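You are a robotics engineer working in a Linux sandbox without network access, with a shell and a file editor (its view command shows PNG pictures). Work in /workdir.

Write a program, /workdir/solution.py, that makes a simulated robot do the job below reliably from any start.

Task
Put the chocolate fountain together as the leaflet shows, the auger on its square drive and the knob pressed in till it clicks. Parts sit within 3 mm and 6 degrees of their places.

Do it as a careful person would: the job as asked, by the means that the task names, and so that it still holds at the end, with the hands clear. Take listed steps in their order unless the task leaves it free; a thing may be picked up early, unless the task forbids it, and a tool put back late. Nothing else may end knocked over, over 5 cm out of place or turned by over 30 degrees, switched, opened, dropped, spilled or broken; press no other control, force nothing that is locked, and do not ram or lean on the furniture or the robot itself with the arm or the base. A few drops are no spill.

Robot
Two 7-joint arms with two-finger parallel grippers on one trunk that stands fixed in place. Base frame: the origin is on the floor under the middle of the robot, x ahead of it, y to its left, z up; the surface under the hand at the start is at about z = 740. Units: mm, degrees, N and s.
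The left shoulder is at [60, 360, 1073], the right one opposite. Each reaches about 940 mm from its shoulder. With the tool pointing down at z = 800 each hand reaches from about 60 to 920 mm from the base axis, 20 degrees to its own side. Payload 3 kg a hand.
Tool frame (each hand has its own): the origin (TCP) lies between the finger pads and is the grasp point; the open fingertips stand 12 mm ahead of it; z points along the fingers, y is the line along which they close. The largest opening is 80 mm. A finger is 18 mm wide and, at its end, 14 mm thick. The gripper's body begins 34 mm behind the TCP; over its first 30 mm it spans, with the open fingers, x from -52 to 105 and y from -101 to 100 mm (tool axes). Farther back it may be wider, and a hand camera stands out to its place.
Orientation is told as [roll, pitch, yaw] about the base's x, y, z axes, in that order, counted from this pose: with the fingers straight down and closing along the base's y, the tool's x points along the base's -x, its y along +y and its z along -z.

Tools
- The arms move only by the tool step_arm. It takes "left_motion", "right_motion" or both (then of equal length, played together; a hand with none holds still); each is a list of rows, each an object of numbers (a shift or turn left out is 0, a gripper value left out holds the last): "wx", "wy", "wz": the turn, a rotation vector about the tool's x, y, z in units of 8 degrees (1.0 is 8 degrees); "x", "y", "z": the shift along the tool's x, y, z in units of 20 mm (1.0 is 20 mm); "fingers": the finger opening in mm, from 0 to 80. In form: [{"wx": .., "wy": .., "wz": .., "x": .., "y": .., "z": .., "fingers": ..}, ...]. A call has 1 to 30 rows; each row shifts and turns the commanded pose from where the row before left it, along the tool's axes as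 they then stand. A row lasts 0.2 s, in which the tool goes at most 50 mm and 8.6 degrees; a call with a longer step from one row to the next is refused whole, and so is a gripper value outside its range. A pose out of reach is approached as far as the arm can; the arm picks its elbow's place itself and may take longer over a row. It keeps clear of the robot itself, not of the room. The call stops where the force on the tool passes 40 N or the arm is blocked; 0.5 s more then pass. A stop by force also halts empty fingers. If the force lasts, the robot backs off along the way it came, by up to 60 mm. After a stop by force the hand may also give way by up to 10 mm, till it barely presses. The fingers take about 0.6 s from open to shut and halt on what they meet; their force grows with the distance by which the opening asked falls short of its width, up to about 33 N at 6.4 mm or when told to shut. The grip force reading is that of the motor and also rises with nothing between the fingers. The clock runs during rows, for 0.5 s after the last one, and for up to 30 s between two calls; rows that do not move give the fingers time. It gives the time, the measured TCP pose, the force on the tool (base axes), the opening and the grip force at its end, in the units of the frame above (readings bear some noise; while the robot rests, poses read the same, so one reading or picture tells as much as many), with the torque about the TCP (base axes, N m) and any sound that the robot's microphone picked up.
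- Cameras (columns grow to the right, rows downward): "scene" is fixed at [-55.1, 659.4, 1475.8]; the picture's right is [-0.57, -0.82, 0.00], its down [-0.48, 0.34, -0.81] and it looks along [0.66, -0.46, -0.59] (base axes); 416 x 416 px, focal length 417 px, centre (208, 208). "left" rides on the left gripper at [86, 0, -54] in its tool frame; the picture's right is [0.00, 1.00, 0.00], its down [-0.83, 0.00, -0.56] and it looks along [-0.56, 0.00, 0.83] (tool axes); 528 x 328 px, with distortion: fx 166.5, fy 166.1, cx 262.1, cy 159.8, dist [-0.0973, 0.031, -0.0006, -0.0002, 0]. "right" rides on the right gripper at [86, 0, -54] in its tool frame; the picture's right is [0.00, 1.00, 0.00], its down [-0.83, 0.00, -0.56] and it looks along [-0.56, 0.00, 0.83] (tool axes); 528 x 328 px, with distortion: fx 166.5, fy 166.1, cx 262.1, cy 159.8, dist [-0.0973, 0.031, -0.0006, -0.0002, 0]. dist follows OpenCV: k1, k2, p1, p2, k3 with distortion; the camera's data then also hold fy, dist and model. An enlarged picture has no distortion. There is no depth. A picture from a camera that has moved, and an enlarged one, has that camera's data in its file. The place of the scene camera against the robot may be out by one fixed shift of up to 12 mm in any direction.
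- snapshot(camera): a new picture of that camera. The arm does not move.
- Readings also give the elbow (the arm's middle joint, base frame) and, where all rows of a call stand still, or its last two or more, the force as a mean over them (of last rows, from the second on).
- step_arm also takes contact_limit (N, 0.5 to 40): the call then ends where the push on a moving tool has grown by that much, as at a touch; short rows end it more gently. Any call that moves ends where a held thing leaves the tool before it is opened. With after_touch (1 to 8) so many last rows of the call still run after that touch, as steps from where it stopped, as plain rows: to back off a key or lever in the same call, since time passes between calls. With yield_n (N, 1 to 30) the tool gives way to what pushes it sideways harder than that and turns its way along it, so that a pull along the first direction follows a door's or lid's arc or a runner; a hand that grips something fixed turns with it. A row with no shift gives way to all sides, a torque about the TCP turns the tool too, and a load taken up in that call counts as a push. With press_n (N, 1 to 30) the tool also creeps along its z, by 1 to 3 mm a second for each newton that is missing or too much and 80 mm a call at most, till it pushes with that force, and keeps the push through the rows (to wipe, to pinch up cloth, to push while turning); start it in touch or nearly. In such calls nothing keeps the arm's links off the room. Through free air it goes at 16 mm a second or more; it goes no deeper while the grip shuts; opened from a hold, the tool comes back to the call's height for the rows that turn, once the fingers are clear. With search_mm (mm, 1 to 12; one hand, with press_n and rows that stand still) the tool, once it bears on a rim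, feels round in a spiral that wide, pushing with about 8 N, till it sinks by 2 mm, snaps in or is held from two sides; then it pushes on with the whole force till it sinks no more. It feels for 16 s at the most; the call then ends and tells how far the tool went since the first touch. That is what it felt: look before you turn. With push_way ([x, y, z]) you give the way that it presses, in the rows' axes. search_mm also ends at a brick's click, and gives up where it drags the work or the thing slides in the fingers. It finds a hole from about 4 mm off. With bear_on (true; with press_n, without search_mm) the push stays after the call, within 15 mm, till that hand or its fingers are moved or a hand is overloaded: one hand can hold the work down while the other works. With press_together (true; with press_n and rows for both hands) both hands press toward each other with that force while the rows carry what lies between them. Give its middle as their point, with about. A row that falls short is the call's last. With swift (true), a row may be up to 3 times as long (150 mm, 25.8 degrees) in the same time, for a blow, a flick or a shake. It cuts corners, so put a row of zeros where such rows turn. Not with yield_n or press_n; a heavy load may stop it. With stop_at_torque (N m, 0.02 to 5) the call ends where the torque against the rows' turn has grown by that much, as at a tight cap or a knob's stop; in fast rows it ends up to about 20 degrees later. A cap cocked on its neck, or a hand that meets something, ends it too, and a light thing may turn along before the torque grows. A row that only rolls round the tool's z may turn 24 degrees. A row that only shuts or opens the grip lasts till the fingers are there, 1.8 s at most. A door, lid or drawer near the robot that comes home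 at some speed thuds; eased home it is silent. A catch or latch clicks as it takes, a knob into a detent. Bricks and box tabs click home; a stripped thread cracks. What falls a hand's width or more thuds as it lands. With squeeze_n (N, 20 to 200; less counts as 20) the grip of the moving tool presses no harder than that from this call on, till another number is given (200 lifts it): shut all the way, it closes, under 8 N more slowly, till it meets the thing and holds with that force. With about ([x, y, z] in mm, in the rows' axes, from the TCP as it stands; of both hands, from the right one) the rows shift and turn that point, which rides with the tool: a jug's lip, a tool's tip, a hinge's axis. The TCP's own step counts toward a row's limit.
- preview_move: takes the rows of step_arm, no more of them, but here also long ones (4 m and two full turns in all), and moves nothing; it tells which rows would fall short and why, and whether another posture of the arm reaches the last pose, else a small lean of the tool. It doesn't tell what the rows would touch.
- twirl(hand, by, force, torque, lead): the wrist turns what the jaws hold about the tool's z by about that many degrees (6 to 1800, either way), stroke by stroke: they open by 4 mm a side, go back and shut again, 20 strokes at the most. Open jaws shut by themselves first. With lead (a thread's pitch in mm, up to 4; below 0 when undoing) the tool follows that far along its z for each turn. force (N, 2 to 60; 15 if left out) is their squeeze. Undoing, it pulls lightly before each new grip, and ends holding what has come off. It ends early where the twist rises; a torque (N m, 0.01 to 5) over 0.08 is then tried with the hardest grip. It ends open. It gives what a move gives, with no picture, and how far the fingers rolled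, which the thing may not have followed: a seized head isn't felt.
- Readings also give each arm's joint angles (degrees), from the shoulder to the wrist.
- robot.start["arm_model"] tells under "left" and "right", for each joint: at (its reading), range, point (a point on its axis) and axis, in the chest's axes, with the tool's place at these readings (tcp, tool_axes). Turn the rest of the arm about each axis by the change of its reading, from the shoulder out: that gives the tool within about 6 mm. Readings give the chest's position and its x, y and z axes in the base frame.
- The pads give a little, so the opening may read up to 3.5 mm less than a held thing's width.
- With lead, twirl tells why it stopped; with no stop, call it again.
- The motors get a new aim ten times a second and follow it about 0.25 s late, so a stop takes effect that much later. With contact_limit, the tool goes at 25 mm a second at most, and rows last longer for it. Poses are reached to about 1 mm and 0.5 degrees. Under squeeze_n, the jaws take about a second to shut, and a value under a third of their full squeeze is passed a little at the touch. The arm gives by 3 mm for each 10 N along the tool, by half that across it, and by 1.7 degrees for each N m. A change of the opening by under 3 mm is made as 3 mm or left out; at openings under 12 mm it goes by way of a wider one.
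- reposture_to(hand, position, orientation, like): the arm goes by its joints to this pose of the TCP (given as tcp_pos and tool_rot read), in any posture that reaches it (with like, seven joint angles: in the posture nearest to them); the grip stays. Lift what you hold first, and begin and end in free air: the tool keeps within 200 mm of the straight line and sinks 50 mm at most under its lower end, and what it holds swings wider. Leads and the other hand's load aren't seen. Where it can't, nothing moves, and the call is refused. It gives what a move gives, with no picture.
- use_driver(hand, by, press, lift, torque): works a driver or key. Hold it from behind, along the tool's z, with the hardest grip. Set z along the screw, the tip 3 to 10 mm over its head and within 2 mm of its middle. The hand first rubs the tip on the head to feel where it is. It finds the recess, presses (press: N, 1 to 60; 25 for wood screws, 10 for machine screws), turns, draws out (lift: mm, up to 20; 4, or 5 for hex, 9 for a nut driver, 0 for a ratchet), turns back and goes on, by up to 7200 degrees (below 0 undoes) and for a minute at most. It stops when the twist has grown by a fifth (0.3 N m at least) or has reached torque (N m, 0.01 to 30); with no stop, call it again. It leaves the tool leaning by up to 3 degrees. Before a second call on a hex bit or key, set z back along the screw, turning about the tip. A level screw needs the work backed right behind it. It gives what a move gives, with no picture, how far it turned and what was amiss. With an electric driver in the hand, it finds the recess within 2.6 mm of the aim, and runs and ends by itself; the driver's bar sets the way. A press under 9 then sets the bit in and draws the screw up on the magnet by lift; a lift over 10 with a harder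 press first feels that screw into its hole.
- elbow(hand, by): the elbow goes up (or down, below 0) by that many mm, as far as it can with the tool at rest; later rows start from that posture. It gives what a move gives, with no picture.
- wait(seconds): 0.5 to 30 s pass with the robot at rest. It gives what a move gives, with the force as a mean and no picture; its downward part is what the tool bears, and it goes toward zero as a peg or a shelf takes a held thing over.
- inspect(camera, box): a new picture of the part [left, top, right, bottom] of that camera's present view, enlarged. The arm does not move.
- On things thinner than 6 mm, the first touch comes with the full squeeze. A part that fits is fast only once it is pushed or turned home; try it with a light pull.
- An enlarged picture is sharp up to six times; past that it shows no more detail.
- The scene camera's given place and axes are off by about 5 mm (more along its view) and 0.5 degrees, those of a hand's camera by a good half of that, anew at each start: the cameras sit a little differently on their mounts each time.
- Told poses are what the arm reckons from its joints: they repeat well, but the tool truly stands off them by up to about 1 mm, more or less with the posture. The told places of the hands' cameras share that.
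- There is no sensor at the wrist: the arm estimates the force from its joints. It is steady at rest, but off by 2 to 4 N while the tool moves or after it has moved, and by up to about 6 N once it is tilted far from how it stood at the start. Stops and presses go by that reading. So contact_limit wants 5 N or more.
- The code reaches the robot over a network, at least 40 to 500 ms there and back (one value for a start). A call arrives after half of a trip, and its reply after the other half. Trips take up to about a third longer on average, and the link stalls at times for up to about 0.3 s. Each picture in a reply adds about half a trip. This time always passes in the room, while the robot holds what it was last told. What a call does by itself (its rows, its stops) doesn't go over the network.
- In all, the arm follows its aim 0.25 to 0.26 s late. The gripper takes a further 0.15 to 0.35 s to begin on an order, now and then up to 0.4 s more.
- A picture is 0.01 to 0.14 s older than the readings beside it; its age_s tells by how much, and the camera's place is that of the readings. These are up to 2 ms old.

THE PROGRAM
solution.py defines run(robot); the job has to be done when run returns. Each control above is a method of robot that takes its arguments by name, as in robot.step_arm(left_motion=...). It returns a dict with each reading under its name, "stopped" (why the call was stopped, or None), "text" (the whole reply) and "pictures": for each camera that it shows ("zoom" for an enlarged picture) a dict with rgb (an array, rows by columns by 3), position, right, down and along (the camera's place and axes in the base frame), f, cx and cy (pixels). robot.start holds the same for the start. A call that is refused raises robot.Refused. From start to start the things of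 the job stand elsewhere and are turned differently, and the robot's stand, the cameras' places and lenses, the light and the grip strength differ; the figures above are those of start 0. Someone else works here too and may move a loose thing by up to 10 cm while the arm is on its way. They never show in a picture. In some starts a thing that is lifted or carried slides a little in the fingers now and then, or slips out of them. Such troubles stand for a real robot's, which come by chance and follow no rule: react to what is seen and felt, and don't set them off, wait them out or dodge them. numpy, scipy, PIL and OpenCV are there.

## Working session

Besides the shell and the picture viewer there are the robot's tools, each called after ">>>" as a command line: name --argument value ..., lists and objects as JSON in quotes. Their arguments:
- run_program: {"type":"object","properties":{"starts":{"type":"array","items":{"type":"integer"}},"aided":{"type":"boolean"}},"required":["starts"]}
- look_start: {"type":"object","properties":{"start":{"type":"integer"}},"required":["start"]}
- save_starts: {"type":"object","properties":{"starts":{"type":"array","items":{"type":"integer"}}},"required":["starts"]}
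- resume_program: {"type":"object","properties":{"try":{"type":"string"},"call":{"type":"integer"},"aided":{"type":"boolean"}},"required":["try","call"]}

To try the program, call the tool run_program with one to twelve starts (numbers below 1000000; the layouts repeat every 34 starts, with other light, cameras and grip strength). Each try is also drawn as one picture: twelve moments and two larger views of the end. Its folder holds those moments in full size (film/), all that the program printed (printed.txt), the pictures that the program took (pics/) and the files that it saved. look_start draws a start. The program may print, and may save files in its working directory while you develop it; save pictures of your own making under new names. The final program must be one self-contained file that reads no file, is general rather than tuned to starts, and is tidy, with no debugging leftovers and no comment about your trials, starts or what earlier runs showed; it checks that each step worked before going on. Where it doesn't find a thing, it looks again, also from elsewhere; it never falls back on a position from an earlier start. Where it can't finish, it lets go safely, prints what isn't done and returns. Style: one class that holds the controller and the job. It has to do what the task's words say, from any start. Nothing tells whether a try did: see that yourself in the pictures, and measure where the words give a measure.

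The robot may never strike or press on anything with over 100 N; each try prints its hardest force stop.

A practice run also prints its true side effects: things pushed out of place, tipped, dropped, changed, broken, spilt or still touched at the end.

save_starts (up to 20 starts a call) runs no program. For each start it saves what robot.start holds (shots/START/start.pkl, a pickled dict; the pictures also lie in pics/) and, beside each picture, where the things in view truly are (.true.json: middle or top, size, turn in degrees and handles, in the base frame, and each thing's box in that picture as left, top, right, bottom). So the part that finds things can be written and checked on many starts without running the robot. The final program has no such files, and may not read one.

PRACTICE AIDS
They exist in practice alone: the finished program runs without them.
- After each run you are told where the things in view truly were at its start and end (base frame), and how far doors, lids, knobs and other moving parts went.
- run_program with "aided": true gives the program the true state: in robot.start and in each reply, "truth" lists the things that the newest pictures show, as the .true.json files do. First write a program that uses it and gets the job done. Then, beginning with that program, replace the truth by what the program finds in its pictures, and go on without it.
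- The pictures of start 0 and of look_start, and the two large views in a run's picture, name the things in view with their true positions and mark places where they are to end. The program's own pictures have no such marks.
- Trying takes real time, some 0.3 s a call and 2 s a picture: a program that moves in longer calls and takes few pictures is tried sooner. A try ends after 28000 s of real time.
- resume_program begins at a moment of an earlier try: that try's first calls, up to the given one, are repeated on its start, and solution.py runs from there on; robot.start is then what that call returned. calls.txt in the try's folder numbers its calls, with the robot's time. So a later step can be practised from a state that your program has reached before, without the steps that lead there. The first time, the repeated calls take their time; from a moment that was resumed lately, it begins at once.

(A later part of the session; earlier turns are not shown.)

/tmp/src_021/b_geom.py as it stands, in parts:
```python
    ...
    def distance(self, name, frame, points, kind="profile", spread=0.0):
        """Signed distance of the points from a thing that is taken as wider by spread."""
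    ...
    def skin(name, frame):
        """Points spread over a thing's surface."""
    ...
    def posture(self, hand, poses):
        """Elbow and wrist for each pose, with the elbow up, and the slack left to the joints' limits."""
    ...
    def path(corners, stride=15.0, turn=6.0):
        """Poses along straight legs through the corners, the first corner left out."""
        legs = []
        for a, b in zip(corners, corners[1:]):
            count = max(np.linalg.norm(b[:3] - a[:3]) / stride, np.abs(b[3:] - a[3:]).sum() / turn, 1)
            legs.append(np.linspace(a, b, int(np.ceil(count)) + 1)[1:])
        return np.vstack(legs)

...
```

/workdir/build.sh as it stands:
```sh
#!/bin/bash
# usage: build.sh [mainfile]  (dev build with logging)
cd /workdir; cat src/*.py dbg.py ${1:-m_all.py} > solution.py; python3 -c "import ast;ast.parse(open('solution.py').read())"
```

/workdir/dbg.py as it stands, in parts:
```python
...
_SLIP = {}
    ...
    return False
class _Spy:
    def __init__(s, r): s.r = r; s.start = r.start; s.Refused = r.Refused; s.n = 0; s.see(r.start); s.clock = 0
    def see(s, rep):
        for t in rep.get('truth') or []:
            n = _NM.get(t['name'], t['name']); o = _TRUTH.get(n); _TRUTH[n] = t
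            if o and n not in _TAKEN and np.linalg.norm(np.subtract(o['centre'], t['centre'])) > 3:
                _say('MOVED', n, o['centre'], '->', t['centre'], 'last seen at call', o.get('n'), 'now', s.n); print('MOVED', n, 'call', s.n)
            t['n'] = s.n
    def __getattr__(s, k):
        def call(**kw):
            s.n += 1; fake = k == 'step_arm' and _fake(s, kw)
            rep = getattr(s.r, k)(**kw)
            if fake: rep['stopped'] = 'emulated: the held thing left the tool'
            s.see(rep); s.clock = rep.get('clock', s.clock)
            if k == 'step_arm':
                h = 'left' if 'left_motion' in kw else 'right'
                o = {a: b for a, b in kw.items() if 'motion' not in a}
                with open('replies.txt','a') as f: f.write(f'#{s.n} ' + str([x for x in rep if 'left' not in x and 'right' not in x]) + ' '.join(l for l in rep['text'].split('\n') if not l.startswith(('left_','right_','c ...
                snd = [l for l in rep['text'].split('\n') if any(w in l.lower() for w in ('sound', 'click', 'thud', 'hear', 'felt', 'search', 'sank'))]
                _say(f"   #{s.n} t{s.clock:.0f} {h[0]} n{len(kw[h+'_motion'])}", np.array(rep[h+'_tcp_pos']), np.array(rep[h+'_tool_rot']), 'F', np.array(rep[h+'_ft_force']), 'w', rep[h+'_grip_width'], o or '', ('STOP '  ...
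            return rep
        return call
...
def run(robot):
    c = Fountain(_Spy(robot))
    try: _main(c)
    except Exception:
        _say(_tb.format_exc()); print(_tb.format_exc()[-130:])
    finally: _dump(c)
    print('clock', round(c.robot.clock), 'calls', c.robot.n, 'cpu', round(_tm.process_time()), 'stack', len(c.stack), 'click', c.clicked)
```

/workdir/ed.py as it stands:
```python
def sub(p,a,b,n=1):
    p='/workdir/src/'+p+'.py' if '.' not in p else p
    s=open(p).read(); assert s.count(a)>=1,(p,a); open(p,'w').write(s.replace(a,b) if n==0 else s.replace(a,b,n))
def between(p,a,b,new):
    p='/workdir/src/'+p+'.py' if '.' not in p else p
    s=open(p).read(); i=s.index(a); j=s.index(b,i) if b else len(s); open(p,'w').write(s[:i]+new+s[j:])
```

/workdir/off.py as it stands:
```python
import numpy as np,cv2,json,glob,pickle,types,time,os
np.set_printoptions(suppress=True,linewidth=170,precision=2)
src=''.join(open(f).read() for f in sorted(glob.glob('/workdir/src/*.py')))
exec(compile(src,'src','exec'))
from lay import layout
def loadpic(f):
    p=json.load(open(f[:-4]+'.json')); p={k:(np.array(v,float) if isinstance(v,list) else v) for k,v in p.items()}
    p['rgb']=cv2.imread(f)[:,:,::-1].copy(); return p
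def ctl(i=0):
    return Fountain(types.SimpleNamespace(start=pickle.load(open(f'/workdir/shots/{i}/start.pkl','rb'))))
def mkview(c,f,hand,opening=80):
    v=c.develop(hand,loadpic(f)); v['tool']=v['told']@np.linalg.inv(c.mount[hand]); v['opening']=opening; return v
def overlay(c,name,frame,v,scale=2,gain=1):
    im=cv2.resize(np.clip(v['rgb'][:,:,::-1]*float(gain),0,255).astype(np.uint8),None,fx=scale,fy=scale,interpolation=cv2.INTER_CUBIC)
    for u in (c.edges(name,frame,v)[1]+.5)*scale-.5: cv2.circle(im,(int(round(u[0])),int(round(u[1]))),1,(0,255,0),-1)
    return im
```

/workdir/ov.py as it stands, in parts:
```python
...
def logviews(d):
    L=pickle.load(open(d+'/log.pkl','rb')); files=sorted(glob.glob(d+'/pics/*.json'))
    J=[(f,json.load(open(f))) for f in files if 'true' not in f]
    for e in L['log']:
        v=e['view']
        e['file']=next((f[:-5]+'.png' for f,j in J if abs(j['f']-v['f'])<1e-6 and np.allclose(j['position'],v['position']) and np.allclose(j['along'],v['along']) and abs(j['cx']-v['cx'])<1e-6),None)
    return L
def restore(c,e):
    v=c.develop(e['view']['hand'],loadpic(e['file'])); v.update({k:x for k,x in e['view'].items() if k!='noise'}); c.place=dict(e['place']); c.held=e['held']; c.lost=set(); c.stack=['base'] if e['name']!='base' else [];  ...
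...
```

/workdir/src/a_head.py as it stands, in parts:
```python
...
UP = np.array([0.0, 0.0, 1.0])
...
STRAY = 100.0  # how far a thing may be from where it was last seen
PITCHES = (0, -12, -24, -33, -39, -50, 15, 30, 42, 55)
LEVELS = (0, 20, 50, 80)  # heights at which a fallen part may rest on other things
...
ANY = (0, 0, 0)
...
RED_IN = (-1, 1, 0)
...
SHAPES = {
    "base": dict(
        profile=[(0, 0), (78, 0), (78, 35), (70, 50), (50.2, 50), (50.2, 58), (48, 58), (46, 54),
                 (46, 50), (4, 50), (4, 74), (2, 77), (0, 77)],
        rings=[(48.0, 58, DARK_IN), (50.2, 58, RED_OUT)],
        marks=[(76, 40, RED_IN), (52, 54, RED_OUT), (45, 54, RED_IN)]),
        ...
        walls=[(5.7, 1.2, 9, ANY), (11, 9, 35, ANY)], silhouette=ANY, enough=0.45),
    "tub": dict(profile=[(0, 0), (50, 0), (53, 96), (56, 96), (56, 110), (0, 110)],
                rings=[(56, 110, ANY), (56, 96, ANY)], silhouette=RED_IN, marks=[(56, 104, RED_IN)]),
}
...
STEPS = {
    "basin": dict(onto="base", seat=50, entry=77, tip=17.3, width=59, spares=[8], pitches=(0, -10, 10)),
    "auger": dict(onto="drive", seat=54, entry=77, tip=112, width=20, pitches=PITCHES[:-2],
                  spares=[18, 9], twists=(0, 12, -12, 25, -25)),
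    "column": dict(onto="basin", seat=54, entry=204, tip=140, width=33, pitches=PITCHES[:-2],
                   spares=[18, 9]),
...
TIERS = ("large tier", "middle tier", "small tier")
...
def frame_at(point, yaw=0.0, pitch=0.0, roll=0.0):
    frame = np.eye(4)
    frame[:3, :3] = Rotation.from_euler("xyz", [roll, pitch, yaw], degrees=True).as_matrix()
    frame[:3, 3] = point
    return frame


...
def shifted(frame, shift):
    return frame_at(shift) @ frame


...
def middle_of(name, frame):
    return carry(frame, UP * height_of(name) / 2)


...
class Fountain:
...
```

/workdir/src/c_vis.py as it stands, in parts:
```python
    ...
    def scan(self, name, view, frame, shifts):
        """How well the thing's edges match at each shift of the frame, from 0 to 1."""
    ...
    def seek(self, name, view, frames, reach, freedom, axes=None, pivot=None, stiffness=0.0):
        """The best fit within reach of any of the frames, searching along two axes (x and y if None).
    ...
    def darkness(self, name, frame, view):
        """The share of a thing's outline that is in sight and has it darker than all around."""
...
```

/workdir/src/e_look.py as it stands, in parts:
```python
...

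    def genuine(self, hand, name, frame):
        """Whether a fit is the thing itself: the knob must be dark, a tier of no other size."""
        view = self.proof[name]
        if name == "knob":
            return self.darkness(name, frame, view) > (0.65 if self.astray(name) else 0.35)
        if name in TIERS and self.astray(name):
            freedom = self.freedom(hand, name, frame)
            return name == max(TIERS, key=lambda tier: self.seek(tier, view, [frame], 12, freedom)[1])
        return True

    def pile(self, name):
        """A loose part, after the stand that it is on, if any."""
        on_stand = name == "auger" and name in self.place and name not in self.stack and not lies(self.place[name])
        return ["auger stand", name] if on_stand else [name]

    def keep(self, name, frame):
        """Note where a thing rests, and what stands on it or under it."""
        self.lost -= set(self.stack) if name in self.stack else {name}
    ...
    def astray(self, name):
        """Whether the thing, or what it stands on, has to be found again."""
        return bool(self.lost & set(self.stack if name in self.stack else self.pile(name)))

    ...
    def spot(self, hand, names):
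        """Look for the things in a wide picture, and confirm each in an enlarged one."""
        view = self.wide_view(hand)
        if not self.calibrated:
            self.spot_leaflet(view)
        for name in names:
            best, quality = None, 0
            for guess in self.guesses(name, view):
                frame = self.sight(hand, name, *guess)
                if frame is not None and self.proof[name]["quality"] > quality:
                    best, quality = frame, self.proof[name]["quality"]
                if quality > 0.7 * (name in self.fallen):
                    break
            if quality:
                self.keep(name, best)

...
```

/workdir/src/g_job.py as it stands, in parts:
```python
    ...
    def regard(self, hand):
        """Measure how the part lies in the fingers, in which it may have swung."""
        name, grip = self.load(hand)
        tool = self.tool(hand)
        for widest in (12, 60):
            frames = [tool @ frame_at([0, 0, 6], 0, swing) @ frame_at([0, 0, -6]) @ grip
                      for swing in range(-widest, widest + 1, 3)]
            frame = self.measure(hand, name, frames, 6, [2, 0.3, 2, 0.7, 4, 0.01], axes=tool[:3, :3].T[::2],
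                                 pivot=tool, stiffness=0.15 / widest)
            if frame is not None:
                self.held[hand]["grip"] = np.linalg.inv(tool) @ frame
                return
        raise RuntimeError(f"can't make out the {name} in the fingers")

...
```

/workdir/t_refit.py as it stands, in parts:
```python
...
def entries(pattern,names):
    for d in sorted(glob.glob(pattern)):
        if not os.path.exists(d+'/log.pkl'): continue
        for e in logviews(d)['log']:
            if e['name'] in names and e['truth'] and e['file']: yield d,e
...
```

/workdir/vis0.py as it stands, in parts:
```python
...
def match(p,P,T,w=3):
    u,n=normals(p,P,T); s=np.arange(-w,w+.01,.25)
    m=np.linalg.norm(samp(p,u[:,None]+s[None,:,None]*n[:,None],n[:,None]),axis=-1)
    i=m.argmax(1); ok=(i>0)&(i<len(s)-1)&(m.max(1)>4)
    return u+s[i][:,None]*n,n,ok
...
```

```bash
cd /workdir && cat > t_tub.py <<'EOF'
from ov import *
c=ctl(0); E=[]
for d in sorted(glob.glob('runs/02[0-3]*')):
    if 'tub' not in open(d+'/log.txt').read(): continue
    L=logviews(d)
    E+=[(e,L['truth']['tub']['centre']) for e in L['log'] if e['name']=='tub' and e['file'] and e['n']<60]
for r,top,low in [(56,110,96),(57,110,96),(58,110,96),(57,110,92),(57,110,94),(57,110,98),(55,110,94)]:
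    SHAPES['tub'].update(profile=[(0, 0), (50, 0), (53, low), (r, low), (r, top), (0, top)],rings=[(r,top,ANY),(r,low,ANY)]); c.fields={}
    out=[]
    for e,t in E:
        v=restore(c,e); F,q=c.seek('tub',v,e['frames'],e['reach'],e['freedom']); out.append((q,np.linalg.norm(F[:2,3]-t[:2])))
    print(r,top,low,np.array(out)[:,0],np.array(out)[:,1].mean().round(1))
EOF
python3 t_tub.py
```

```text
56 110 96 [0.85 0.96 0.5  0.91 0.83 0.47 0.91 0.88 0.75 0.9  0.78 0.94 0.7  0.96] 6.7
57 110 96 [0.85 0.94 0.5  0.91 0.85 0.84 0.91 0.84 0.9  0.91 0.87 0.96 0.65 0.96] 3.2
58 110 96 [0.68 0.85 0.85 0.91 0.89 0.83 0.85 0.87 0.93 0.91 0.85 0.98 0.65 0.9 ] 5.8
57 110 92 [0.72 0.85 0.53 0.76 0.81 0.74 0.77 0.77 0.8  0.77 0.77 0.9  0.62 0.9 ] 3.4
57 110 94 [0.72 0.85 0.62 0.78 0.83 0.77 0.81 0.84 0.85 0.81 0.81 0.9  0.62 0.94] 3.0
57 110 98 [0.88 0.98 0.78 0.96 0.92 0.98 0.96 0.98 0.93 0.96 0.88 0.96 0.7  0.98] 3.3
55 110 94 [0.72 0.9  0.45 0.73 0.8  0.46 0.82 0.49 0.55 0.78 0.78 0.94 0.7  0.93] 10.2
```

```bash
cd /workdir && python3 - <<'EOF'
from ed import *
sub('a_head','''(53, 96), (56, 96), (56, 110), (0, 110)],
                rings=[(56, 110, ANY), (56, 96, ANY)], silhouette=RED_IN, marks=[(56, 104, RED_IN)]),''','''(53, 98), (57, 98), (57, 110), (0, 110)],
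                rings=[(57, 110, ANY), (57, 98, ANY)], silhouette=RED_IN, marks=[(56, 106, RED_IN)]),''')
EOF
cat > t_aug.py <<'EOF'
from ov import *
c=ctl(0); E=[]
for d in sorted(glob.glob('runs/02[1-3]*')):
    if not os.path.exists(d+'/log.pkl'): continue
    L=logviews(d)
    for e in L['log']:
        if e['name']=='auger' and e['file'] and 'axes' in e['k'] and e['truth']:
            v=restore(c,e); out=[]
            for dz in (-15,0,15):
                F,q=c.seek('auger',v,[f@frame_at([0,0,dz]) for f in e['frames']],6,e['freedom'],**e['k'])
                m=c.scan('auger',v,F,np.zeros((1,3)))[0]
                out.append(f"q{q:.2f} m{m:.2f} dz{(middle_of('auger',F)-e['truth']['centre'])[2]:5.1f}")
            F,q=c.seek('auger',v,e['frames'],20,e['freedom'],**e['k'])
            print(d[5:],e['n'],' | '.join(out),f"   wide q{q:.2f} dz{(middle_of('auger',F)-e['truth']['centre'])[2]:5.1f}")
EOF
python3 t_aug.py
```

```text
021_start13 100 q0.62 m0.45 dz-15.2 | q0.84 m0.65 dz  0.2 | q0.71 m0.57 dz 15.7    wide q0.84 dz  0.2
021_start13 105 q0.48 m0.42 dz-19.1 | q0.71 m0.56 dz  0.2 | q0.67 m0.47 dz 15.3    wide q0.71 dz  0.2
021_start14 86 q0.49 m0.43 dz-20.0 | q0.75 m0.57 dz -0.5 | q0.74 m0.52 dz 13.9    wide q0.75 dz -0.5
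021_start14 92 q0.53 m0.45 dz-20.5 | q0.72 m0.60 dz  1.3 | q0.68 m0.54 dz 14.6    wide q0.72 dz  1.3
021_start15 92 q0.45 m0.45 dz-19.4 | q0.72 m0.60 dz -0.1 | q0.69 m0.56 dz 16.0    wide q0.72 dz -0.1
021_start15 98 q0.56 m0.35 dz-18.6 | q0.68 m0.46 dz  0.0 | q0.64 m0.38 dz 16.0    wide q0.68 dz  0.0
021_start17 92 q0.53 m0.44 dz-14.8 | q0.77 m0.65 dz  1.7 | q0.74 m0.57 dz 15.0    wide q0.77 dz  1.7
021_start17 98 q0.55 m0.40 dz-14.4 | q0.76 m0.58 dz -0.1 | q0.70 m0.52 dz 15.5    wide q0.76 dz -0.1
021_start41 100 q0.48 m0.34 dz-14.9 | q0.72 m0.54 dz  0.8 | q0.64 m0.48 dz 14.8    wide q0.72 dz  0.8
021_start41 106 q0.59 m0.45 dz-14.7 | q0.82 m0.64 dz  0.4 | q0.71 m0.57 dz 15.4    wide q0.82 dz  0.4
021_start45 88 q0.45 m0.35 dz-14.4 | q0.74 m0.56 dz  0.2 | q0.62 m0.48 dz 14.8    wide q0.74 dz  0.2
021_start45 95 q0.55 m0.45 dz-15.4 | q0.77 m0.62 dz  0.4 | q0.65 m0.53 dz 13.2    wide q0.76 dz -0.2
022_start18 101 q0.59 m0.44 dz-14.5 | q0.85 m0.64 dz  1.2 | q0.76 m0.57 dz 16.4    wide q0.85 dz  1.2
022_start18 108 q0.62 m0.44 dz-14.2 | q0.82 m0.62 dz  0.7 | q0.68 m0.53 dz 16.4    wide q0.82 dz  0.7
022_start19 100 q0.59 m0.47 dz-14.8 | q0.84 m0.68 dz  0.5 | q0.75 m0.64 dz 16.9    wide q0.84 dz  0.5
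022_start19 107 q0.56 m0.46 dz-14.6 | q0.79 m0.62 dz  0.4 | q0.70 m0.57 dz 15.9    wide q0.79 dz  0.4
022_start22 84 q0.49 m0.43 dz-17.8 | q0.68 m0.59 dz -0.0 | q0.59 m0.44 dz 15.6    wide q0.68 dz -0.0
022_start22 90 q0.59 m0.48 dz-16.8 | q0.81 m0.64 dz  0.2 | q0.69 m0.56 dz 15.9    wide q0.81 dz  0.2
022_start23 94 q0.53 m0.42 dz-14.5 | q0.69 m0.58 dz  0.3 | q0.71 m0.56 dz 14.1    wide q0.69 dz  0.3
022_start23 131 q0.45 m0.38 dz  0.9 | q0.69 m0.57 dz  1.3 | q0.59 m0.44 dz  5.3    wide q0.69 dz  1.2
022_start23 136 q0.46 m0.33 dz-14.7 | q0.68 m0.48 dz  0.5 | q0.50 m0.38 dz 15.3    wide q0.68 dz  0.5
022_start48 109 q0.46 m0.37 dz-18.4 | q0.64 m0.52 dz -0.3 | q0.70 m0.56 dz 14.3    wide q0.64 dz -0.3
022_start48 115 q0.57 m0.47 dz-16.1 | q0.79 m0.63 dz  0.5 | q0.76 m0.61 dz 15.6    wide q0.79 dz  0.5
022_start49 107 q0.47 m0.38 dz-18.8 | q0.76 m0.57 dz -0.1 | q0.64 m0.49 dz 14.9    wide q0.76 dz -0.1
022_start51 84 q0.54 m0.44 dz-13.2 | q0.84 m0.63 dz  0.0 | q0.76 m0.59 dz 16.2    wide q0.84 dz  0.0
022_start52 85 q0.62 m0.52 dz-15.3 | q0.80 m0.68 dz  0.3 | q0.73 m0.61 dz 17.0    wide q0.80 dz  0.3
022_start52 92 q0.55 m0.46 dz-13.9 | q0.76 m0.66 dz  0.7 | q0.64 m0.55 dz 16.1    wide q0.76 dz  0.7
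022_start53 86 q0.55 m0.53 dz-17.7 | q0.83 m0.69 dz  1.2 | q0.71 m0.65 dz 16.2    wide q0.83 dz  1.2
023_start54 114 q0.52 m0.39 dz-16.6 | q0.60 m0.55 dz -0.1 | q0.53 m0.44 dz 15.1    wide q0.60 dz -0.1
023_start54 120 q0.57 m0.45 dz-18.1 | q0.70 m0.58 dz  0.0 | q0.67 m0.51 dz 15.8    wide q0.70 dz  0.0
023_start55 143 q0.54 m0.40 dz-14.8 | q0.76 m0.61 dz  0.5 | q0.74 m0.56 dz 14.7    wide q0.76 dz  0.5
023_start55 149 q0.53 m0.44 dz-13.9 | q0.81 m0.66 dz  0.6 | q0.73 m0.58 dz 15.5    wide q0.81 dz  0.6
023_start56 103 q0.76 m0.62 dz  0.5 | q0.49 m0.41 dz 15.6 | q0.67 m0.47 dz 30.2    wide q0.75 dz  0.2
023_start56 108 q0.88 m0.73 dz -0.0 | q0.59 m0.48 dz 16.5 | q0.76 m0.65 dz 29.3    wide q0.88 dz -0.2
023_start56 113 q0.84 m0.57 dz  0.6 | q0.65 m0.47 dz 16.7 | q0.75 m0.55 dz 32.9    wide q0.79 dz -0.4
023_start56 148 q0.81 m0.60 dz -0.0 | q0.62 m0.46 dz 14.7 | q0.73 m0.58 dz 27.3    wide q0.82 dz  0.1
023_start56 153 q0.71 m0.51 dz -0.1 | q0.71 m0.52 dz 14.8 | q0.77 m0.55 dz 31.7    wide q0.69 dz 14.9
023_start56 246 q0.48 m0.42 dz  3.6 | q0.56 m0.43 dz -0.3 | q0.51 m0.36 dz  5.4    wide q0.60 dz  1.2
023_start56 253 q0.52 m0.38 dz-16.3 | q0.57 m0.48 dz -1.9 | q0.64 m0.40 dz 14.2    wide q0.57 dz -1.9
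023_start68 107 q0.48 m0.38 dz-14.4 | q0.78 m0.57 dz  1.2 | q0.65 m0.46 dz 17.7    wide q0.78 dz  1.2
023_start68 113 q0.53 m0.41 dz-14.8 | q0.79 m0.60 dz -0.0 | q0.69 m0.56 dz 15.1    wide q0.79 dz -0.0
023_start69 111 q0.51 m0.31 dz-14.1 | q0.60 m0.45 dz  0.2 | q0.70 m0.41 dz 16.2    wide q0.60 dz  0.2
023_start69 117 q0.39 m0.31 dz-18.7 | q0.63 m0.43 dz  0.2 | q0.61 m0.38 dz 15.5    wide q0.63 dz  0.2
```

```bash
cd /workdir && python3 - <<'EOF'
from ed import *
between('e_look','    def genuine(self','    def pile(self','''    def genuine(self, hand, name, frame):
        """Whether a fit is the thing itself.

        The knob must be dark. A thing that is sought must be inside no other and, if a tier, of no other size.
        """
        view, sought = self.proof[name], self.astray(name)
        known = [other for other in self.place if not self.astray(other)] if sought and hand in self.calibrated else []
        if any(self.distance(other, self.place[other], self.skin(name, frame)).min() < -5 for other in known):
            return False
        if name == "knob":
            return self.darkness(name, frame, view) > (0.65 if sought else 0.35)
        if name in TIERS and sought:
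            freedom = self.freedom(hand, name, frame)
            return name == max(TIERS, key=lambda tier: self.seek(tier, view, [frame], 12, freedom)[1])
        return True

''')
sub('e_look','''            best, quality = None, 0
''','''            best, quality = None, SURE
''')
sub('e_look','''                if quality > 0.7 * (name in self.fallen):
                    break
            if quality:
''','''                if quality > SURE + 0.12 * (name in self.fallen):
                    break
            if best is not None:
''')
sub('a_head','''PITCHES = (0,''','''SURE = 0.58  # the share of its edges that a thing has to show to count as found
PITCHES = (0,''')
sub('g_job','''            frames = [tool @ frame_at([0, 0, 6], 0, swing) @ frame_at([0, 0, -6]) @ grip
                      for swing in range(-widest, widest + 1, 3)]''','''            frames = [shifted(tool @ frame_at([0, 0, 6], 0, swing) @ frame_at([0, 0, -6]) @ grip, -sunk * UP)
                      for swing in range(-widest, widest + 1, 3) for sunk in (12, 0)]''')
sub('g_job','in which it may have swung.','in which it may have swung or sunk.')
sub('dbg.py',"""'w', rep[h+'_grip_width'], o or ''""","""'w', rep[h+'_grip_width'], 'J', np.round(rep[h+'_joint angles']).astype(int), 'dE', _elb(h, rep), o or ''""")
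sub('dbg.py','class _Spy:','''def _elb(h, rep):
    c = _SLIP['c']; p = np.r_[rep[h+'_tcp_pos'], rep[h+'_tool_rot']]
    return np.round(rep[h+'_elbow'] - c.posture(h, p)[0][0]).astype(int)
class _Spy:''')
sub('dbg.py','''    c = Fountain(_Spy(robot))
''','''    c = _SLIP['c'] = Fountain(_Spy(robot))
''')
sub('dbg.py',"'felt', 'search', 'sank'","'felt', 'search', 'sank', 'leant', 'out of reach'")
EOF
./build.sh; cat t_refit.py | head -30
```

```text
# refit logged measurements of given names with the present source; print error to truth
from ov import *
import sys
def entries(pattern,names):
    for d in sorted(glob.glob(pattern)):
        if not os.path.exists(d+'/log.pkl'): continue
        for e in logviews(d)['log']:
            if e['name'] in names and e['truth'] and e['file']: yield d,e
def refit(c,e):
    v=restore(c,e); F,q=c.seek(e['name'],v,e['frames'],e['reach'],e['freedom'],**e['k']); return v,F,q
if __name__=='__main__':
    c=ctl(0)
    E=[(d,e) for d,e in entries('runs/016*',['large tier','middle tier','small tier']) if np.linalg.norm(middle_of(e['name'],e['frames'][len(e['frames'])//2])-e['truth']['centre'])<14]
    res={}
    for var in ('old','walls','walls+foot','walls+foot+rim','walls+rim'):
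        for n,(b,r) in {'large tier':(23,68),'middle tier':(20,56),'small tier':(17,44)}.items():
            s=tier_shape(b,r); col=b+3.5; s['rings']=[(b,32,DARK_IN),(col,32,ANY)]; s['walls']=[]
            if 'walls' in var: s['walls']=[(col,19,32,ANY)]
            if 'foot' in var: s['rings'].append((col,19,ANY))
            if 'rim' in var: s['rings'].append((r,0.5,ANY))
            SHAPES[n]=s
        for d,e in E:
            v,F,q=refit(c,e); err=middle_of(e['name'],F)-e['truth']['centre']
            res.setdefault((d[-6:],e['n'],e['name'][:3],'H' if e['held'] else ('C' if F[2,3]>800 else 'T'),round(Rotation.from_matrix((v['tool']@DOWN)[:3,:3]).as_euler('xyz',degrees=True)[1])),[]).append(f"q{q:.2f} {np.hypot(*err[:2]):4.1f} {err[2]:4.1f} l{lean(F):3.1f}")
    for k,v in res.items(): print(*k,'|',' | '.join(v))
```

```bash
cd /workdir && cat > t_sunk.py <<'EOF'
from t_refit import *
c=ctl(0); res={}
for d,e in entries('runs/02[23]*',list(STEPS)):
    if 'axes' not in e['k']: continue
    n=e['name']; v=restore(c,e)
    fr=[shifted(f,-s*UP) for f in e['frames'] for s in (12,0)]
    F,q=c.seek(n,v,fr,6,e['freedom'],**e['k'])
    a=np.linalg.norm(middle_of(n,e['F'])-e['truth']['centre']); b=np.linalg.norm(middle_of(n,F)-e['truth']['centre'])
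    res.setdefault(n,[]).append((a,b))
    if b>3 or a>3: print(d[5:],e['n'],n,f"old q{e['q']:.2f} {a:.1f} new q{q:.2f} {b:.1f}")
for n,r in res.items(): print(n,len(r),np.median(r,0))
EOF
OMP_NUM_THREADS=1 python3 t_sunk.py
```

```text
023_start56 103 auger old q0.49 15.6 new q0.74 0.4
023_start56 108 auger old q0.59 16.7 new q0.88 0.3
023_start56 113 auger old q0.65 16.8 new q0.80 2.0
023_start56 148 auger old q0.62 14.8 new q0.80 0.6
023_start56 153 auger old q0.71 14.8 new q0.73 14.8
basin 40 [1.1 1.1]
auger 31 [1.2  1.01]
column 36 [1.31 1.28]
large tier 20 [0.82 0.84]
middle tier 16 [1.31 1.3 ]
small tier 19 [1.12 1.12]
crown 15 [0.79 0.79]
knob 14 [1.24 1.24]
```

>>> run_program --starts '[70,71,72,73,74,75,76,77,89,91]' --aided true

```text
start 70: the program ran to its end; ended at 475 s after 272 calls; force stops 0; side effects: none; picture: runs/025_start70/film.png
truly, at the start (base frame, mm): fountain base middle [534.0, 6.0, 778.0], turned 90.0 degrees; fountain basin middle [602.0, 213.0, 757.0], turned -80.0 degrees; auger middle [761.0, 180.0, 837.0], turned -93.0 degrees; fountain column middle [872.0, -72.0, 824.0], turned -10.0 degrees; large fountain tier middle [615.0, -175.0, 756.0], turned -95.0 degrees; middle fountain tier middle [843.0, -219.0, 756.0], turned 122.0 degrees; small fountain tier middle [682.0, -334.0, 756.0], turned -154.0 degrees; fountain crown middle [678.0, 369.0, 753.0], turned 86.0 degrees; crown knob middle [785.0, 268.0, 751.0], turned -74.0 degrees; auger stand middle [761.0, 180.0, 761.0], turned -93.0 degrees; knob stand middle [765.0, 345.0, 750.0], turned -90.0 degrees; leaflet middle [944.0, 308.0, 873.0], turned -91.0 degrees
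truly, at the end (base frame, mm): fountain base middle [534.0, 6.0, 778.0], turned 90.0 degrees; fountain basin middle [534.0, 7.0, 807.0], turned -94.0 degrees; auger middle [534.0, 6.0, 869.0], turned -90.0 degrees; fountain column middle [534.0, 7.0, 878.0], turned 53.0 degrees; large fountain tier middle [535.0, 7.0, 850.0], turned -47.0 degrees; middle fountain tier middle [534.0, 7.0, 888.0], turned 165.0 degrees; small fountain tier middle [535.0, 6.0, 924.0], turned -108.0 degrees; fountain crown middle [534.0, 8.0, 966.0], turned 56.0 degrees; crown knob middle [534.0, 8.0, 977.0], turned 55.0 degrees
The fountain is put together.
clock 475 calls 272 cpu 65 stack 9 click True

start 71: the program ran to its end; ended at 475 s after 278 calls; force stops 0; side effects: none; picture: runs/025_start71/film.png
truly, at the start (base frame, mm): fountain base middle [672.0, -72.0, 778.0], turned -86.0 degrees; fountain basin middle [542.0, 156.0, 757.0], turned 169.0 degrees; auger middle [785.0, 87.0, 837.0], turned -74.0 degrees; fountain column middle [825.0, -138.0, 824.0], turned -170.0 degrees; large fountain tier middle [546.0, -252.0, 756.0], turned 170.0 degrees; middle fountain tier middle [815.0, -293.0, 756.0], turned -27.0 degrees; small fountain tier middle [599.0, -422.0, 756.0], turned 131.0 degrees; fountain crown middle [761.0, 186.0, 753.0], turned -80.0 degrees; crown knob middle [690.0, 106.0, 751.0], turned 0.0 degrees; knob stand middle [765.0, 295.0, 750.0], turned -90.0 degrees; auger stand middle [785.0, 87.0, 761.0], turned -74.0 degrees
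truly, at the end (base frame, mm): fountain base middle [671.0, -73.0, 778.0], turned -86.0 degrees; fountain basin middle [671.0, -73.0, 807.0], turned 156.0 degrees; auger middle [671.0, -73.0, 869.0], turned -86.0 degrees; fountain column middle [671.0, -74.0, 878.0], turned -155.0 degrees; large fountain tier middle [671.0, -74.0, 850.0], turned 142.0 degrees; middle fountain tier middle [671.0, -74.0, 888.0], turned 0.0 degrees; small fountain tier middle [671.0, -74.0, 924.0], turned -169.0 degrees; fountain crown middle [670.0, -74.0, 966.0], turned -75.0 degrees; crown knob middle [670.0, -74.0, 977.0], turned -70.0 degrees
The fountain is put together.
clock 475 calls 278 cpu 65 stack 9 click True

start 72: the program ran to its end; ended at 504 s after 301 calls; force stops 0; side effects: none; picture: runs/025_start72/film.png
truly, at the start (base frame, mm): fountain base middle [549.0, 24.0, 778.0], turned -95.0 degrees; fountain basin middle [579.0, 285.0, 757.0], turned 74.0 degrees; auger middle [763.0, 132.0, 837.0], turned -67.0 degrees; fountain column middle [833.0, -310.0, 824.0], turned 161.0 degrees; large fountain tier middle [677.0, -177.0, 756.0], turned -146.0 degrees; middle fountain tier middle [886.0, -177.0, 756.0], turned 32.0 degrees; small fountain tier middle [718.0, -462.0, 756.0], turned 105.0 degrees; fountain crown middle [782.0, -35.0, 753.0], turned -92.0 degrees; crown knob middle [770.0, 393.0, 751.0], turned -102.0 degrees; auger stand middle [763.0, 132.0, 761.0], turned -67.0 degrees; knob stand middle [765.0, 295.0, 750.0], turned -90.0 degrees
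truly, at the end (base frame, mm): fountain base middle [549.0, 24.0, 778.0], turned -95.0 degrees; fountain basin middle [549.0, 24.0, 807.0], turned 58.0 degrees; auger middle [549.0, 24.0, 869.0], turned -95.0 degrees; fountain column middle [549.0, 24.0, 878.0], turned -154.0 degrees; large fountain tier middle [548.0, 24.0, 850.0], turned -118.0 degrees; middle fountain tier middle [548.0, 23.0, 888.0], turned 108.0 degrees; small fountain tier middle [549.0, 24.0, 924.0], turned 161.0 degrees; fountain crown middle [548.0, 24.0, 966.0], turned -65.0 degrees; crown knob middle [548.0, 24.0, 977.0], turned 124.0 degrees
Trouble: the small tier slipped out of the fingers
The fountain is put together.
clock 504 calls 301 cpu 70 stack 9 click True

start 73: the program ran to its end; ended at 540 s after 387 calls; force stops 0; side effects: none; picture: runs/025_start73/film.png
truly, at the start (base frame, mm): fountain base middle [557.0, -4.0, 778.0], turned 95.0 degrees; fountain basin middle [498.0, 243.0, 757.0], turned -177.0 degrees; auger middle [701.0, 182.0, 837.0], turned -90.0 degrees; fountain column middle [724.0, 18.0, 824.0], turned -159.0 degrees; large fountain tier middle [599.0, -216.0, 756.0], turned -127.0 degrees; middle fountain tier middle [796.0, -231.0, 756.0], turned 162.0 degrees; small fountain tier middle [695.0, -436.0, 756.0], turned -79.0 degrees; fountain crown middle [830.0, -74.0, 753.0], turned -123.0 degrees; crown knob middle [773.0, 423.0, 751.0], turned 105.0 degrees; auger stand middle [701.0, 182.0, 761.0], turned -90.0 degrees; knob stand middle [765.0, 345.0, 750.0], turned -90.0 degrees
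truly, at the end (base frame, mm): fountain base middle [557.0, -4.0, 778.0], turned 95.0 degrees; fountain basin middle [557.0, -5.0, 807.0], turned 154.0 degrees; fountain column middle [558.0, -5.0, 878.0], turned -158.0 degrees; large fountain tier middle [558.0, -6.0, 850.0], turned -112.0 degrees; middle fountain tier middle [558.0, -6.0, 888.0], turned 176.0 degrees; small fountain tier middle [558.0, -4.0, 924.0], turned -49.0 degrees; fountain crown middle [845.0, -87.0, 764.0], turned -127.0 degrees; crown knob middle [773.0, 423.0, 751.0], turned 105.0 degrees; knob stand middle [765.0, 345.0, 750.0], turned -90.0 degrees; leaflet middle [954.0, 270.0, 873.0], turned -90.0 degrees; auger stand middle [701.0, 182.0, 761.0], turned -90.0 degrees
Trouble: can't make out the column in the fingers
Trouble: can't make out the column in the fingers
Trouble: can't make out the column in the fingers
Trouble: the middle tier slipped out of the fingers
Trouble: the crown slipped out of the fingers
Trouble: the crown isn't where it was
Trouble: the crown isn't where it was
e, places = [], SHAPES[name], LYING[name]["shifts"][0]
                                             ~~~~~^^^^^^
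KeyError: 'crown'

clock 538 calls 387 cpu 129 stack 7 click False

start 74: the program ran to its end; ended at 533 s after 325 calls; force stops 0; side effects: none; picture: runs/025_start74/film.png
truly, at the start (base frame, mm): fountain base middle [694.0, -59.0, 778.0], turned -89.0 degrees; fountain basin middle [584.0, 173.0, 757.0], turned 103.0 degrees; auger middle [844.0, 14.0, 837.0], turned -100.0 degrees; fountain column middle [727.0, -213.0, 824.0], turned 3.0 degrees; large fountain tier middle [504.0, -129.0, 756.0], turned 103.0 degrees; middle fountain tier middle [873.0, -338.0, 756.0], turned 21.0 degrees; small fountain tier middle [605.0, -375.0, 756.0], turned -131.0 degrees; fountain crown middle [828.0, 204.0, 753.0], turned 43.0 degrees; crown knob middle [818.0, 342.0, 751.0], turned -170.0 degrees; knob stand middle [815.0, 295.0, 750.0], turned -90.0 degrees; auger stand middle [844.0, 14.0, 761.0], turned -100.0 degrees; leaflet middle [1004.0, 220.0, 873.0], turned -90.0 degrees
truly, at the end (base frame, mm): fountain base middle [694.0, -59.0, 778.0], turned -89.0 degrees; fountain basin middle [694.0, -60.0, 807.0], turned 87.0 degrees; auger middle [694.0, -59.0, 869.0], turned -180.0 degrees; fountain column middle [694.0, -60.0, 878.0], turned 19.0 degrees; large fountain tier middle [694.0, -61.0, 850.0], turned 22.0 degrees; middle fountain tier middle [694.0, -60.0, 888.0], turned 51.0 degrees; small fountain tier middle [694.0, -60.0, 924.0], turned -176.0 degrees; fountain crown middle [694.0, -59.0, 966.0], turned 59.0 degrees; crown knob middle [695.0, -56.0, 977.0], turned -178.0 degrees
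Trouble: the knob didn't click
Trouble: the knob didn't click
Trouble: the knob doesn't stand in the crown
Trouble: the knob doesn't stand in the crown
Trouble: the knob doesn't stand in the crown
Trouble: the knob doesn't stand in the crown
Trouble: the knob doesn't stand in the crown
Trouble: the knob didn't click
Trouble: the knob doesn't stand in the crown
Trouble: the knob doesn't stand in the crown
Not done: knob not in place.
clock 533 calls 325 cpu 66 stack 9 click False

start 75: the program ran to its end; ended at 484 s after 290 calls; force stops 0; side effects: none; picture: runs/025_start75/film.png
truly, at the start (base frame, mm): fountain base middle [646.0, 41.0, 778.0], turned 5.0 degrees; fountain basin middle [530.0, 282.0, 757.0], turned 65.0 degrees; auger middle [796.0, 169.0, 837.0], turned -98.0 degrees; fountain column middle [761.0, -112.0, 824.0], turned -103.0 degrees; large fountain tier middle [543.0, -157.0, 756.0], turned -91.0 degrees; middle fountain tier middle [804.0, -230.0, 756.0], turned -12.0 degrees; small fountain tier middle [872.0, -30.0, 756.0], turned 68.0 degrees; fountain crown middle [804.0, 309.0, 753.0], turned -103.0 degrees; crown knob middle [724.0, 227.0, 751.0], turned 2.0 degrees; knob stand middle [765.0, 395.0, 750.0], turned -90.0 degrees; auger stand middle [796.0, 169.0, 761.0], turned -98.0 degrees
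truly, at the end (base frame, mm): fountain base middle [646.0, 41.0, 778.0], turned 5.0 degrees; fountain basin middle [647.0, 41.0, 807.0], turned 19.0 degrees; auger middle [646.0, 41.0, 869.0], turned -83.0 degrees; fountain column middle [646.0, 41.0, 878.0], turned -89.0 degrees; large fountain tier middle [646.0, 41.0, 850.0], turned -76.0 degrees; middle fountain tier middle [646.0, 41.0, 888.0], turned 16.0 degrees; small fountain tier middle [646.0, 42.0, 924.0], turned 143.0 degrees; fountain crown middle [646.0, 41.0, 966.0], turned -104.0 degrees; crown knob middle [646.0, 41.0, 977.0], turned -81.0 degrees
Trouble: the basin slipped out of the fingers
MOVED middle tier call 168
MOVED middle tier call 169
Trouble: the middle tier isn't where it was
MOVED middle tier call 170
The fountain is put together.
clock 484 calls 290 cpu 70 stack 9 click True

start 76: the program ran to its end; ended at 434 s after 287 calls; force stops 0; side effects: none; picture: runs/025_start76/film.png
truly, at the start (base frame, mm): fountain base middle [559.0, 0.0, 778.0], turned 150.0 degrees; fountain basin middle [575.0, 217.0, 757.0], turned -178.0 degrees; auger middle [788.0, 130.0, 837.0], turned -94.0 degrees; fountain column middle [744.0, 25.0, 824.0], turned 52.0 degrees; large fountain tier middle [582.0, -208.0, 756.0], turned -18.0 degrees; middle fountain tier middle [806.0, -292.0, 756.0], turned 135.0 degrees; small fountain tier middle [530.0, -366.0, 756.0], turned 101.0 degrees; fountain crown middle [716.0, 230.0, 753.0], turned 0.0 degrees; crown knob middle [661.0, 344.0, 751.0], turned -96.0 degrees; knob stand middle [765.0, 345.0, 750.0], turned -90.0 degrees; auger stand middle [788.0, 130.0, 761.0], turned -94.0 degrees; leaflet middle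 [947.0, 284.0, 873.0], turned -91.0 degrees
truly, at the end (base frame, mm): fountain base middle [506.0, -46.0, 778.0], turned 148.0 degrees; fountain basin middle [506.0, -46.0, 807.0], turned 152.0 degrees; auger middle [506.0, -46.0, 869.0], turned -123.0 degrees; fountain column middle [506.0, -46.0, 878.0], turned 52.0 degrees; large fountain tier middle [506.0, -45.0, 850.0], turned 22.0 degrees; middle fountain tier middle [507.0, -46.0, 888.0], turned 165.0 degrees; small fountain tier middle [505.0, -46.0, 924.0], turned 131.0 degrees; fountain crown middle [506.0, -45.0, 966.0], turned -30.0 degrees; crown knob middle [506.0, -45.0, 977.0], turned 74.0 degrees
MOVED base call 29
MOVED base call 31
Trouble: the right camera's views of the base disagree
The fountain is put together.
clock 434 calls 287 cpu 51 stack 9 click True

start 77: the program ran to its end; ended at 474 s after 267 calls; force stops 0; side effects: none; picture: runs/025_start77/film.png
truly, at the start (base frame, mm): fountain base middle [503.0, 128.0, 778.0], turned 149.0 degrees; fountain basin middle [611.0, 380.0, 757.0], turned 96.0 degrees; auger middle [721.0, 195.0, 837.0], turned -93.0 degrees; fountain column middle [615.0, -211.0, 824.0], turned -91.0 degrees; large fountain tier middle [484.0, -94.0, 756.0], turned -5.0 degrees; middle fountain tier middle [778.0, -34.0, 756.0], turned 5.0 degrees; small fountain tier middle [594.0, -332.0, 756.0], turned -88.0 degrees; fountain crown middle [802.0, 96.0, 753.0], turned 59.0 degrees; crown knob middle [811.0, 363.0, 751.0], turned 159.0 degrees; auger stand middle [721.0, 195.0, 761.0], turned -93.0 degrees; knob stand middle [765.0, 445.0, 750.0], turned -90.0 degrees; leaflet middle [954.0, 370.0, 873.0], turned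 -90.0 degrees
truly, at the end (base frame, mm): fountain base middle [503.0, 128.0, 778.0], turned 149.0 degrees; fountain basin middle [502.0, 127.0, 807.0], turned 67.0 degrees; auger middle [502.0, 128.0, 869.0], turned -121.0 degrees; fountain column middle [502.0, 127.0, 878.0], turned -61.0 degrees; large fountain tier middle [502.0, 127.0, 850.0], turned 6.0 degrees; middle fountain tier middle [502.0, 127.0, 888.0], turned 16.0 degrees; small fountain tier middle [502.0, 128.0, 924.0], turned -43.0 degrees; fountain crown middle [502.0, 126.0, 966.0], turned 14.0 degrees; crown knob middle [502.0, 126.0, 977.0], turned -65.0 degrees
The fountain is put together.
clock 474 calls 267 cpu 62 stack 9 click True

start 89: the program ran to its end; ended at 448 s after 274 calls; force stops 0; side effects: none; picture: runs/025_start89/film.png
truly, at the start (base frame, mm): fountain base middle [606.0, 65.0, 778.0], turned 14.0 degrees; fountain basin middle [610.0, 305.0, 757.0], turned -84.0 degrees; auger middle [783.0, 196.0, 837.0], turned -72.0 degrees; fountain column middle [865.0, -54.0, 824.0], turned 171.0 degrees; large fountain tier middle [579.0, -184.0, 756.0], turned 37.0 degrees; middle fountain tier middle [784.0, -222.0, 756.0], turned 88.0 degrees; small fountain tier middle [577.0, -417.0, 756.0], turned -2.0 degrees; fountain crown middle [797.0, 39.0, 753.0], turned 134.0 degrees; crown knob middle [764.0, 341.0, 751.0], turned 151.0 degrees; auger stand middle [783.0, 196.0, 761.0], turned -72.0 degrees; knob stand middle [765.0, 395.0, 750.0], turned -90.0 degrees; leaflet middle [954.0, 320.0, 873.0], turned -90.0 degrees
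truly, at the end (base frame, mm): fountain base middle [606.0, 65.0, 778.0], turned 14.0 degrees; fountain basin middle [606.0, 66.0, 807.0], turned -114.0 degrees; auger middle [606.0, 65.0, 869.0], turned -76.0 degrees; fountain column middle [606.0, 66.0, 878.0], turned -143.0 degrees; large fountain tier middle [605.0, 65.0, 850.0], turned 65.0 degrees; middle fountain tier middle [606.0, 65.0, 888.0], turned 120.0 degrees; small fountain tier middle [606.0, 66.0, 924.0], turned 107.0 degrees; fountain crown middle [607.0, 66.0, 966.0], turned -165.0 degrees; crown knob middle [607.0, 66.0, 977.0], turned 77.0 degrees
The fountain is put together.
clock 448 calls 274 cpu 60 stack 9 click True

start 91: the program ran to its end; ended at 593 s after 299 calls; force stops 0; side effects: none; picture: runs/025_start91/film.png
truly, at the start (base frame, mm): fountain base middle [601.0, -90.0, 778.0], turned -8.0 degrees; fountain basin middle [540.0, 191.0, 757.0], turned 119.0 degrees; auger middle [720.0, 168.0, 837.0], turned -92.0 degrees; fountain column middle [798.0, -441.0, 824.0], turned -38.0 degrees; large fountain tier middle [562.0, -285.0, 756.0], turned 76.0 degrees; middle fountain tier middle [883.0, -215.0, 756.0], turned -156.0 degrees; small fountain tier middle [495.0, -453.0, 756.0], turned 27.0 degrees; fountain crown middle [821.0, 144.0, 753.0], turned -116.0 degrees; crown knob middle [763.0, 253.0, 751.0], turned -179.0 degrees; auger stand middle [720.0, 168.0, 761.0], turned -92.0 degrees; knob stand middle [759.0, 297.0, 750.0], turned -85.0 degrees; leaflet middle [1004.0, 220.0, 873.0], turned -90.0 degrees
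truly, at the end (base frame, mm): fountain base middle [601.0, -90.0, 778.0], turned -8.0 degrees; fountain basin middle [600.0, -90.0, 807.0], turned 99.0 degrees; auger middle [601.0, -90.0, 869.0], turned -99.0 degrees; fountain column middle [600.0, -90.0, 878.0], turned -8.0 degrees; large fountain tier middle [599.0, -90.0, 850.0], turned 75.0 degrees; middle fountain tier middle [600.0, -90.0, 888.0], turned -81.0 degrees; small fountain tier middle [599.0, -90.0, 924.0], turned 72.0 degrees; fountain crown middle [600.0, -89.0, 966.0], turned -178.0 degrees; crown knob middle [600.0, -89.0, 977.0], turned 59.0 degrees
Trouble: the basin slipped out of the fingers
Trouble: the basin isn't where it was
The fountain is put together.
clock 593 calls 299 cpu 65 stack 9 click True
```

```bash
cd /workdir && cat > elb.py <<'EOF'
import re,glob,sys,numpy as np
for f in sorted(glob.glob(f'runs/{sys.argv[1]}*/log.txt')):
    R={'l':[],'r':[]}
    for l in open(f):
        m=re.match(r'\s+#(\d+) t\d+ ([lr]) n\d+ \[([^\]]*)\] \[([^\]]*)\].* J \[([^\]]*)\] dE \[([^\]]*)\]',l)
        if m: R[m[2]].append((int(m[1]),*[np.array(m[k].split(),float) for k in (3,4,5,6)]))
    out=[]
    for h,r in R.items():
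        d=np.array([np.linalg.norm(x[4]) for x in r]); k=d.argmax()
        out.append(f"{h}: med {np.median(d):.0f} max {d.max():.0f} #{r[k][0]} J{r[k][3][:3].astype(int).tolist()} |j3|max {max(abs(x[3][2]) for x in r):.0f}")
    print(f[5:-8],' | '.join(out))
EOF
python3 elb.py 025; grep -l "leant\|out of reach" runs/025*/log.txt
```

```text
025_start70 l: med 51 max 194 #58 J[-24, 46, 66] |j3|max 66 | r: med 113 max 184 #47 J[-61, -56, 33] |j3|max 134
025_start71 l: med 107 max 184 #55 J[-60, -56, 33] |j3|max 127 | r: med 145 max 234 #238 J[-58, -44, 89] |j3|max 134
025_start72 l: med 51 max 183 #59 J[-24, 44, 64] |j3|max 64 | r: med 108 max 194 #48 J[-62, -57, 34] |j3|max 137
025_start73 l: med 114 max 302 #128 J[-142, 70, 135] |j3|max 143 | r: med 172 max 266 #155 J[-57, -52, 83] |j3|max 126
025_start74 l: med 104 max 295 #325 J[-144, 69, 135] |j3|max 140 | r: med 135 max 201 #177 J[-130, -56, 125] |j3|max 135
025_start75 l: med 74 max 170 #52 J[-19, 53, 60] |j3|max 60 | r: med 135 max 317 #215 J[-140, 72, 134] |j3|max 135
025_start76 l: med 74 max 228 #86 J[-20, 55, 71] |j3|max 71 | r: med 110 max 318 #229 J[-140, 72, 134] |j3|max 135
025_start77 l: med 63 max 139 #50 J[-43, 27, 68] |j3|max 68 | r: med 115 max 306 #267 J[-142, 70, 134] |j3|max 134
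025_start89 l: med 64 max 178 #53 J[-26, 47, 62] |j3|max 62 | r: med 127 max 322 #223 J[-140, 73, 133] |j3|max 140
025_start91 l: med 177 max 375 #299 J[-132, 81, 131] |j3|max 135 | r: med 123 max 306 #225 J[-142, 70, 134] |j3|max 134
runs/025_start89/log.txt
```

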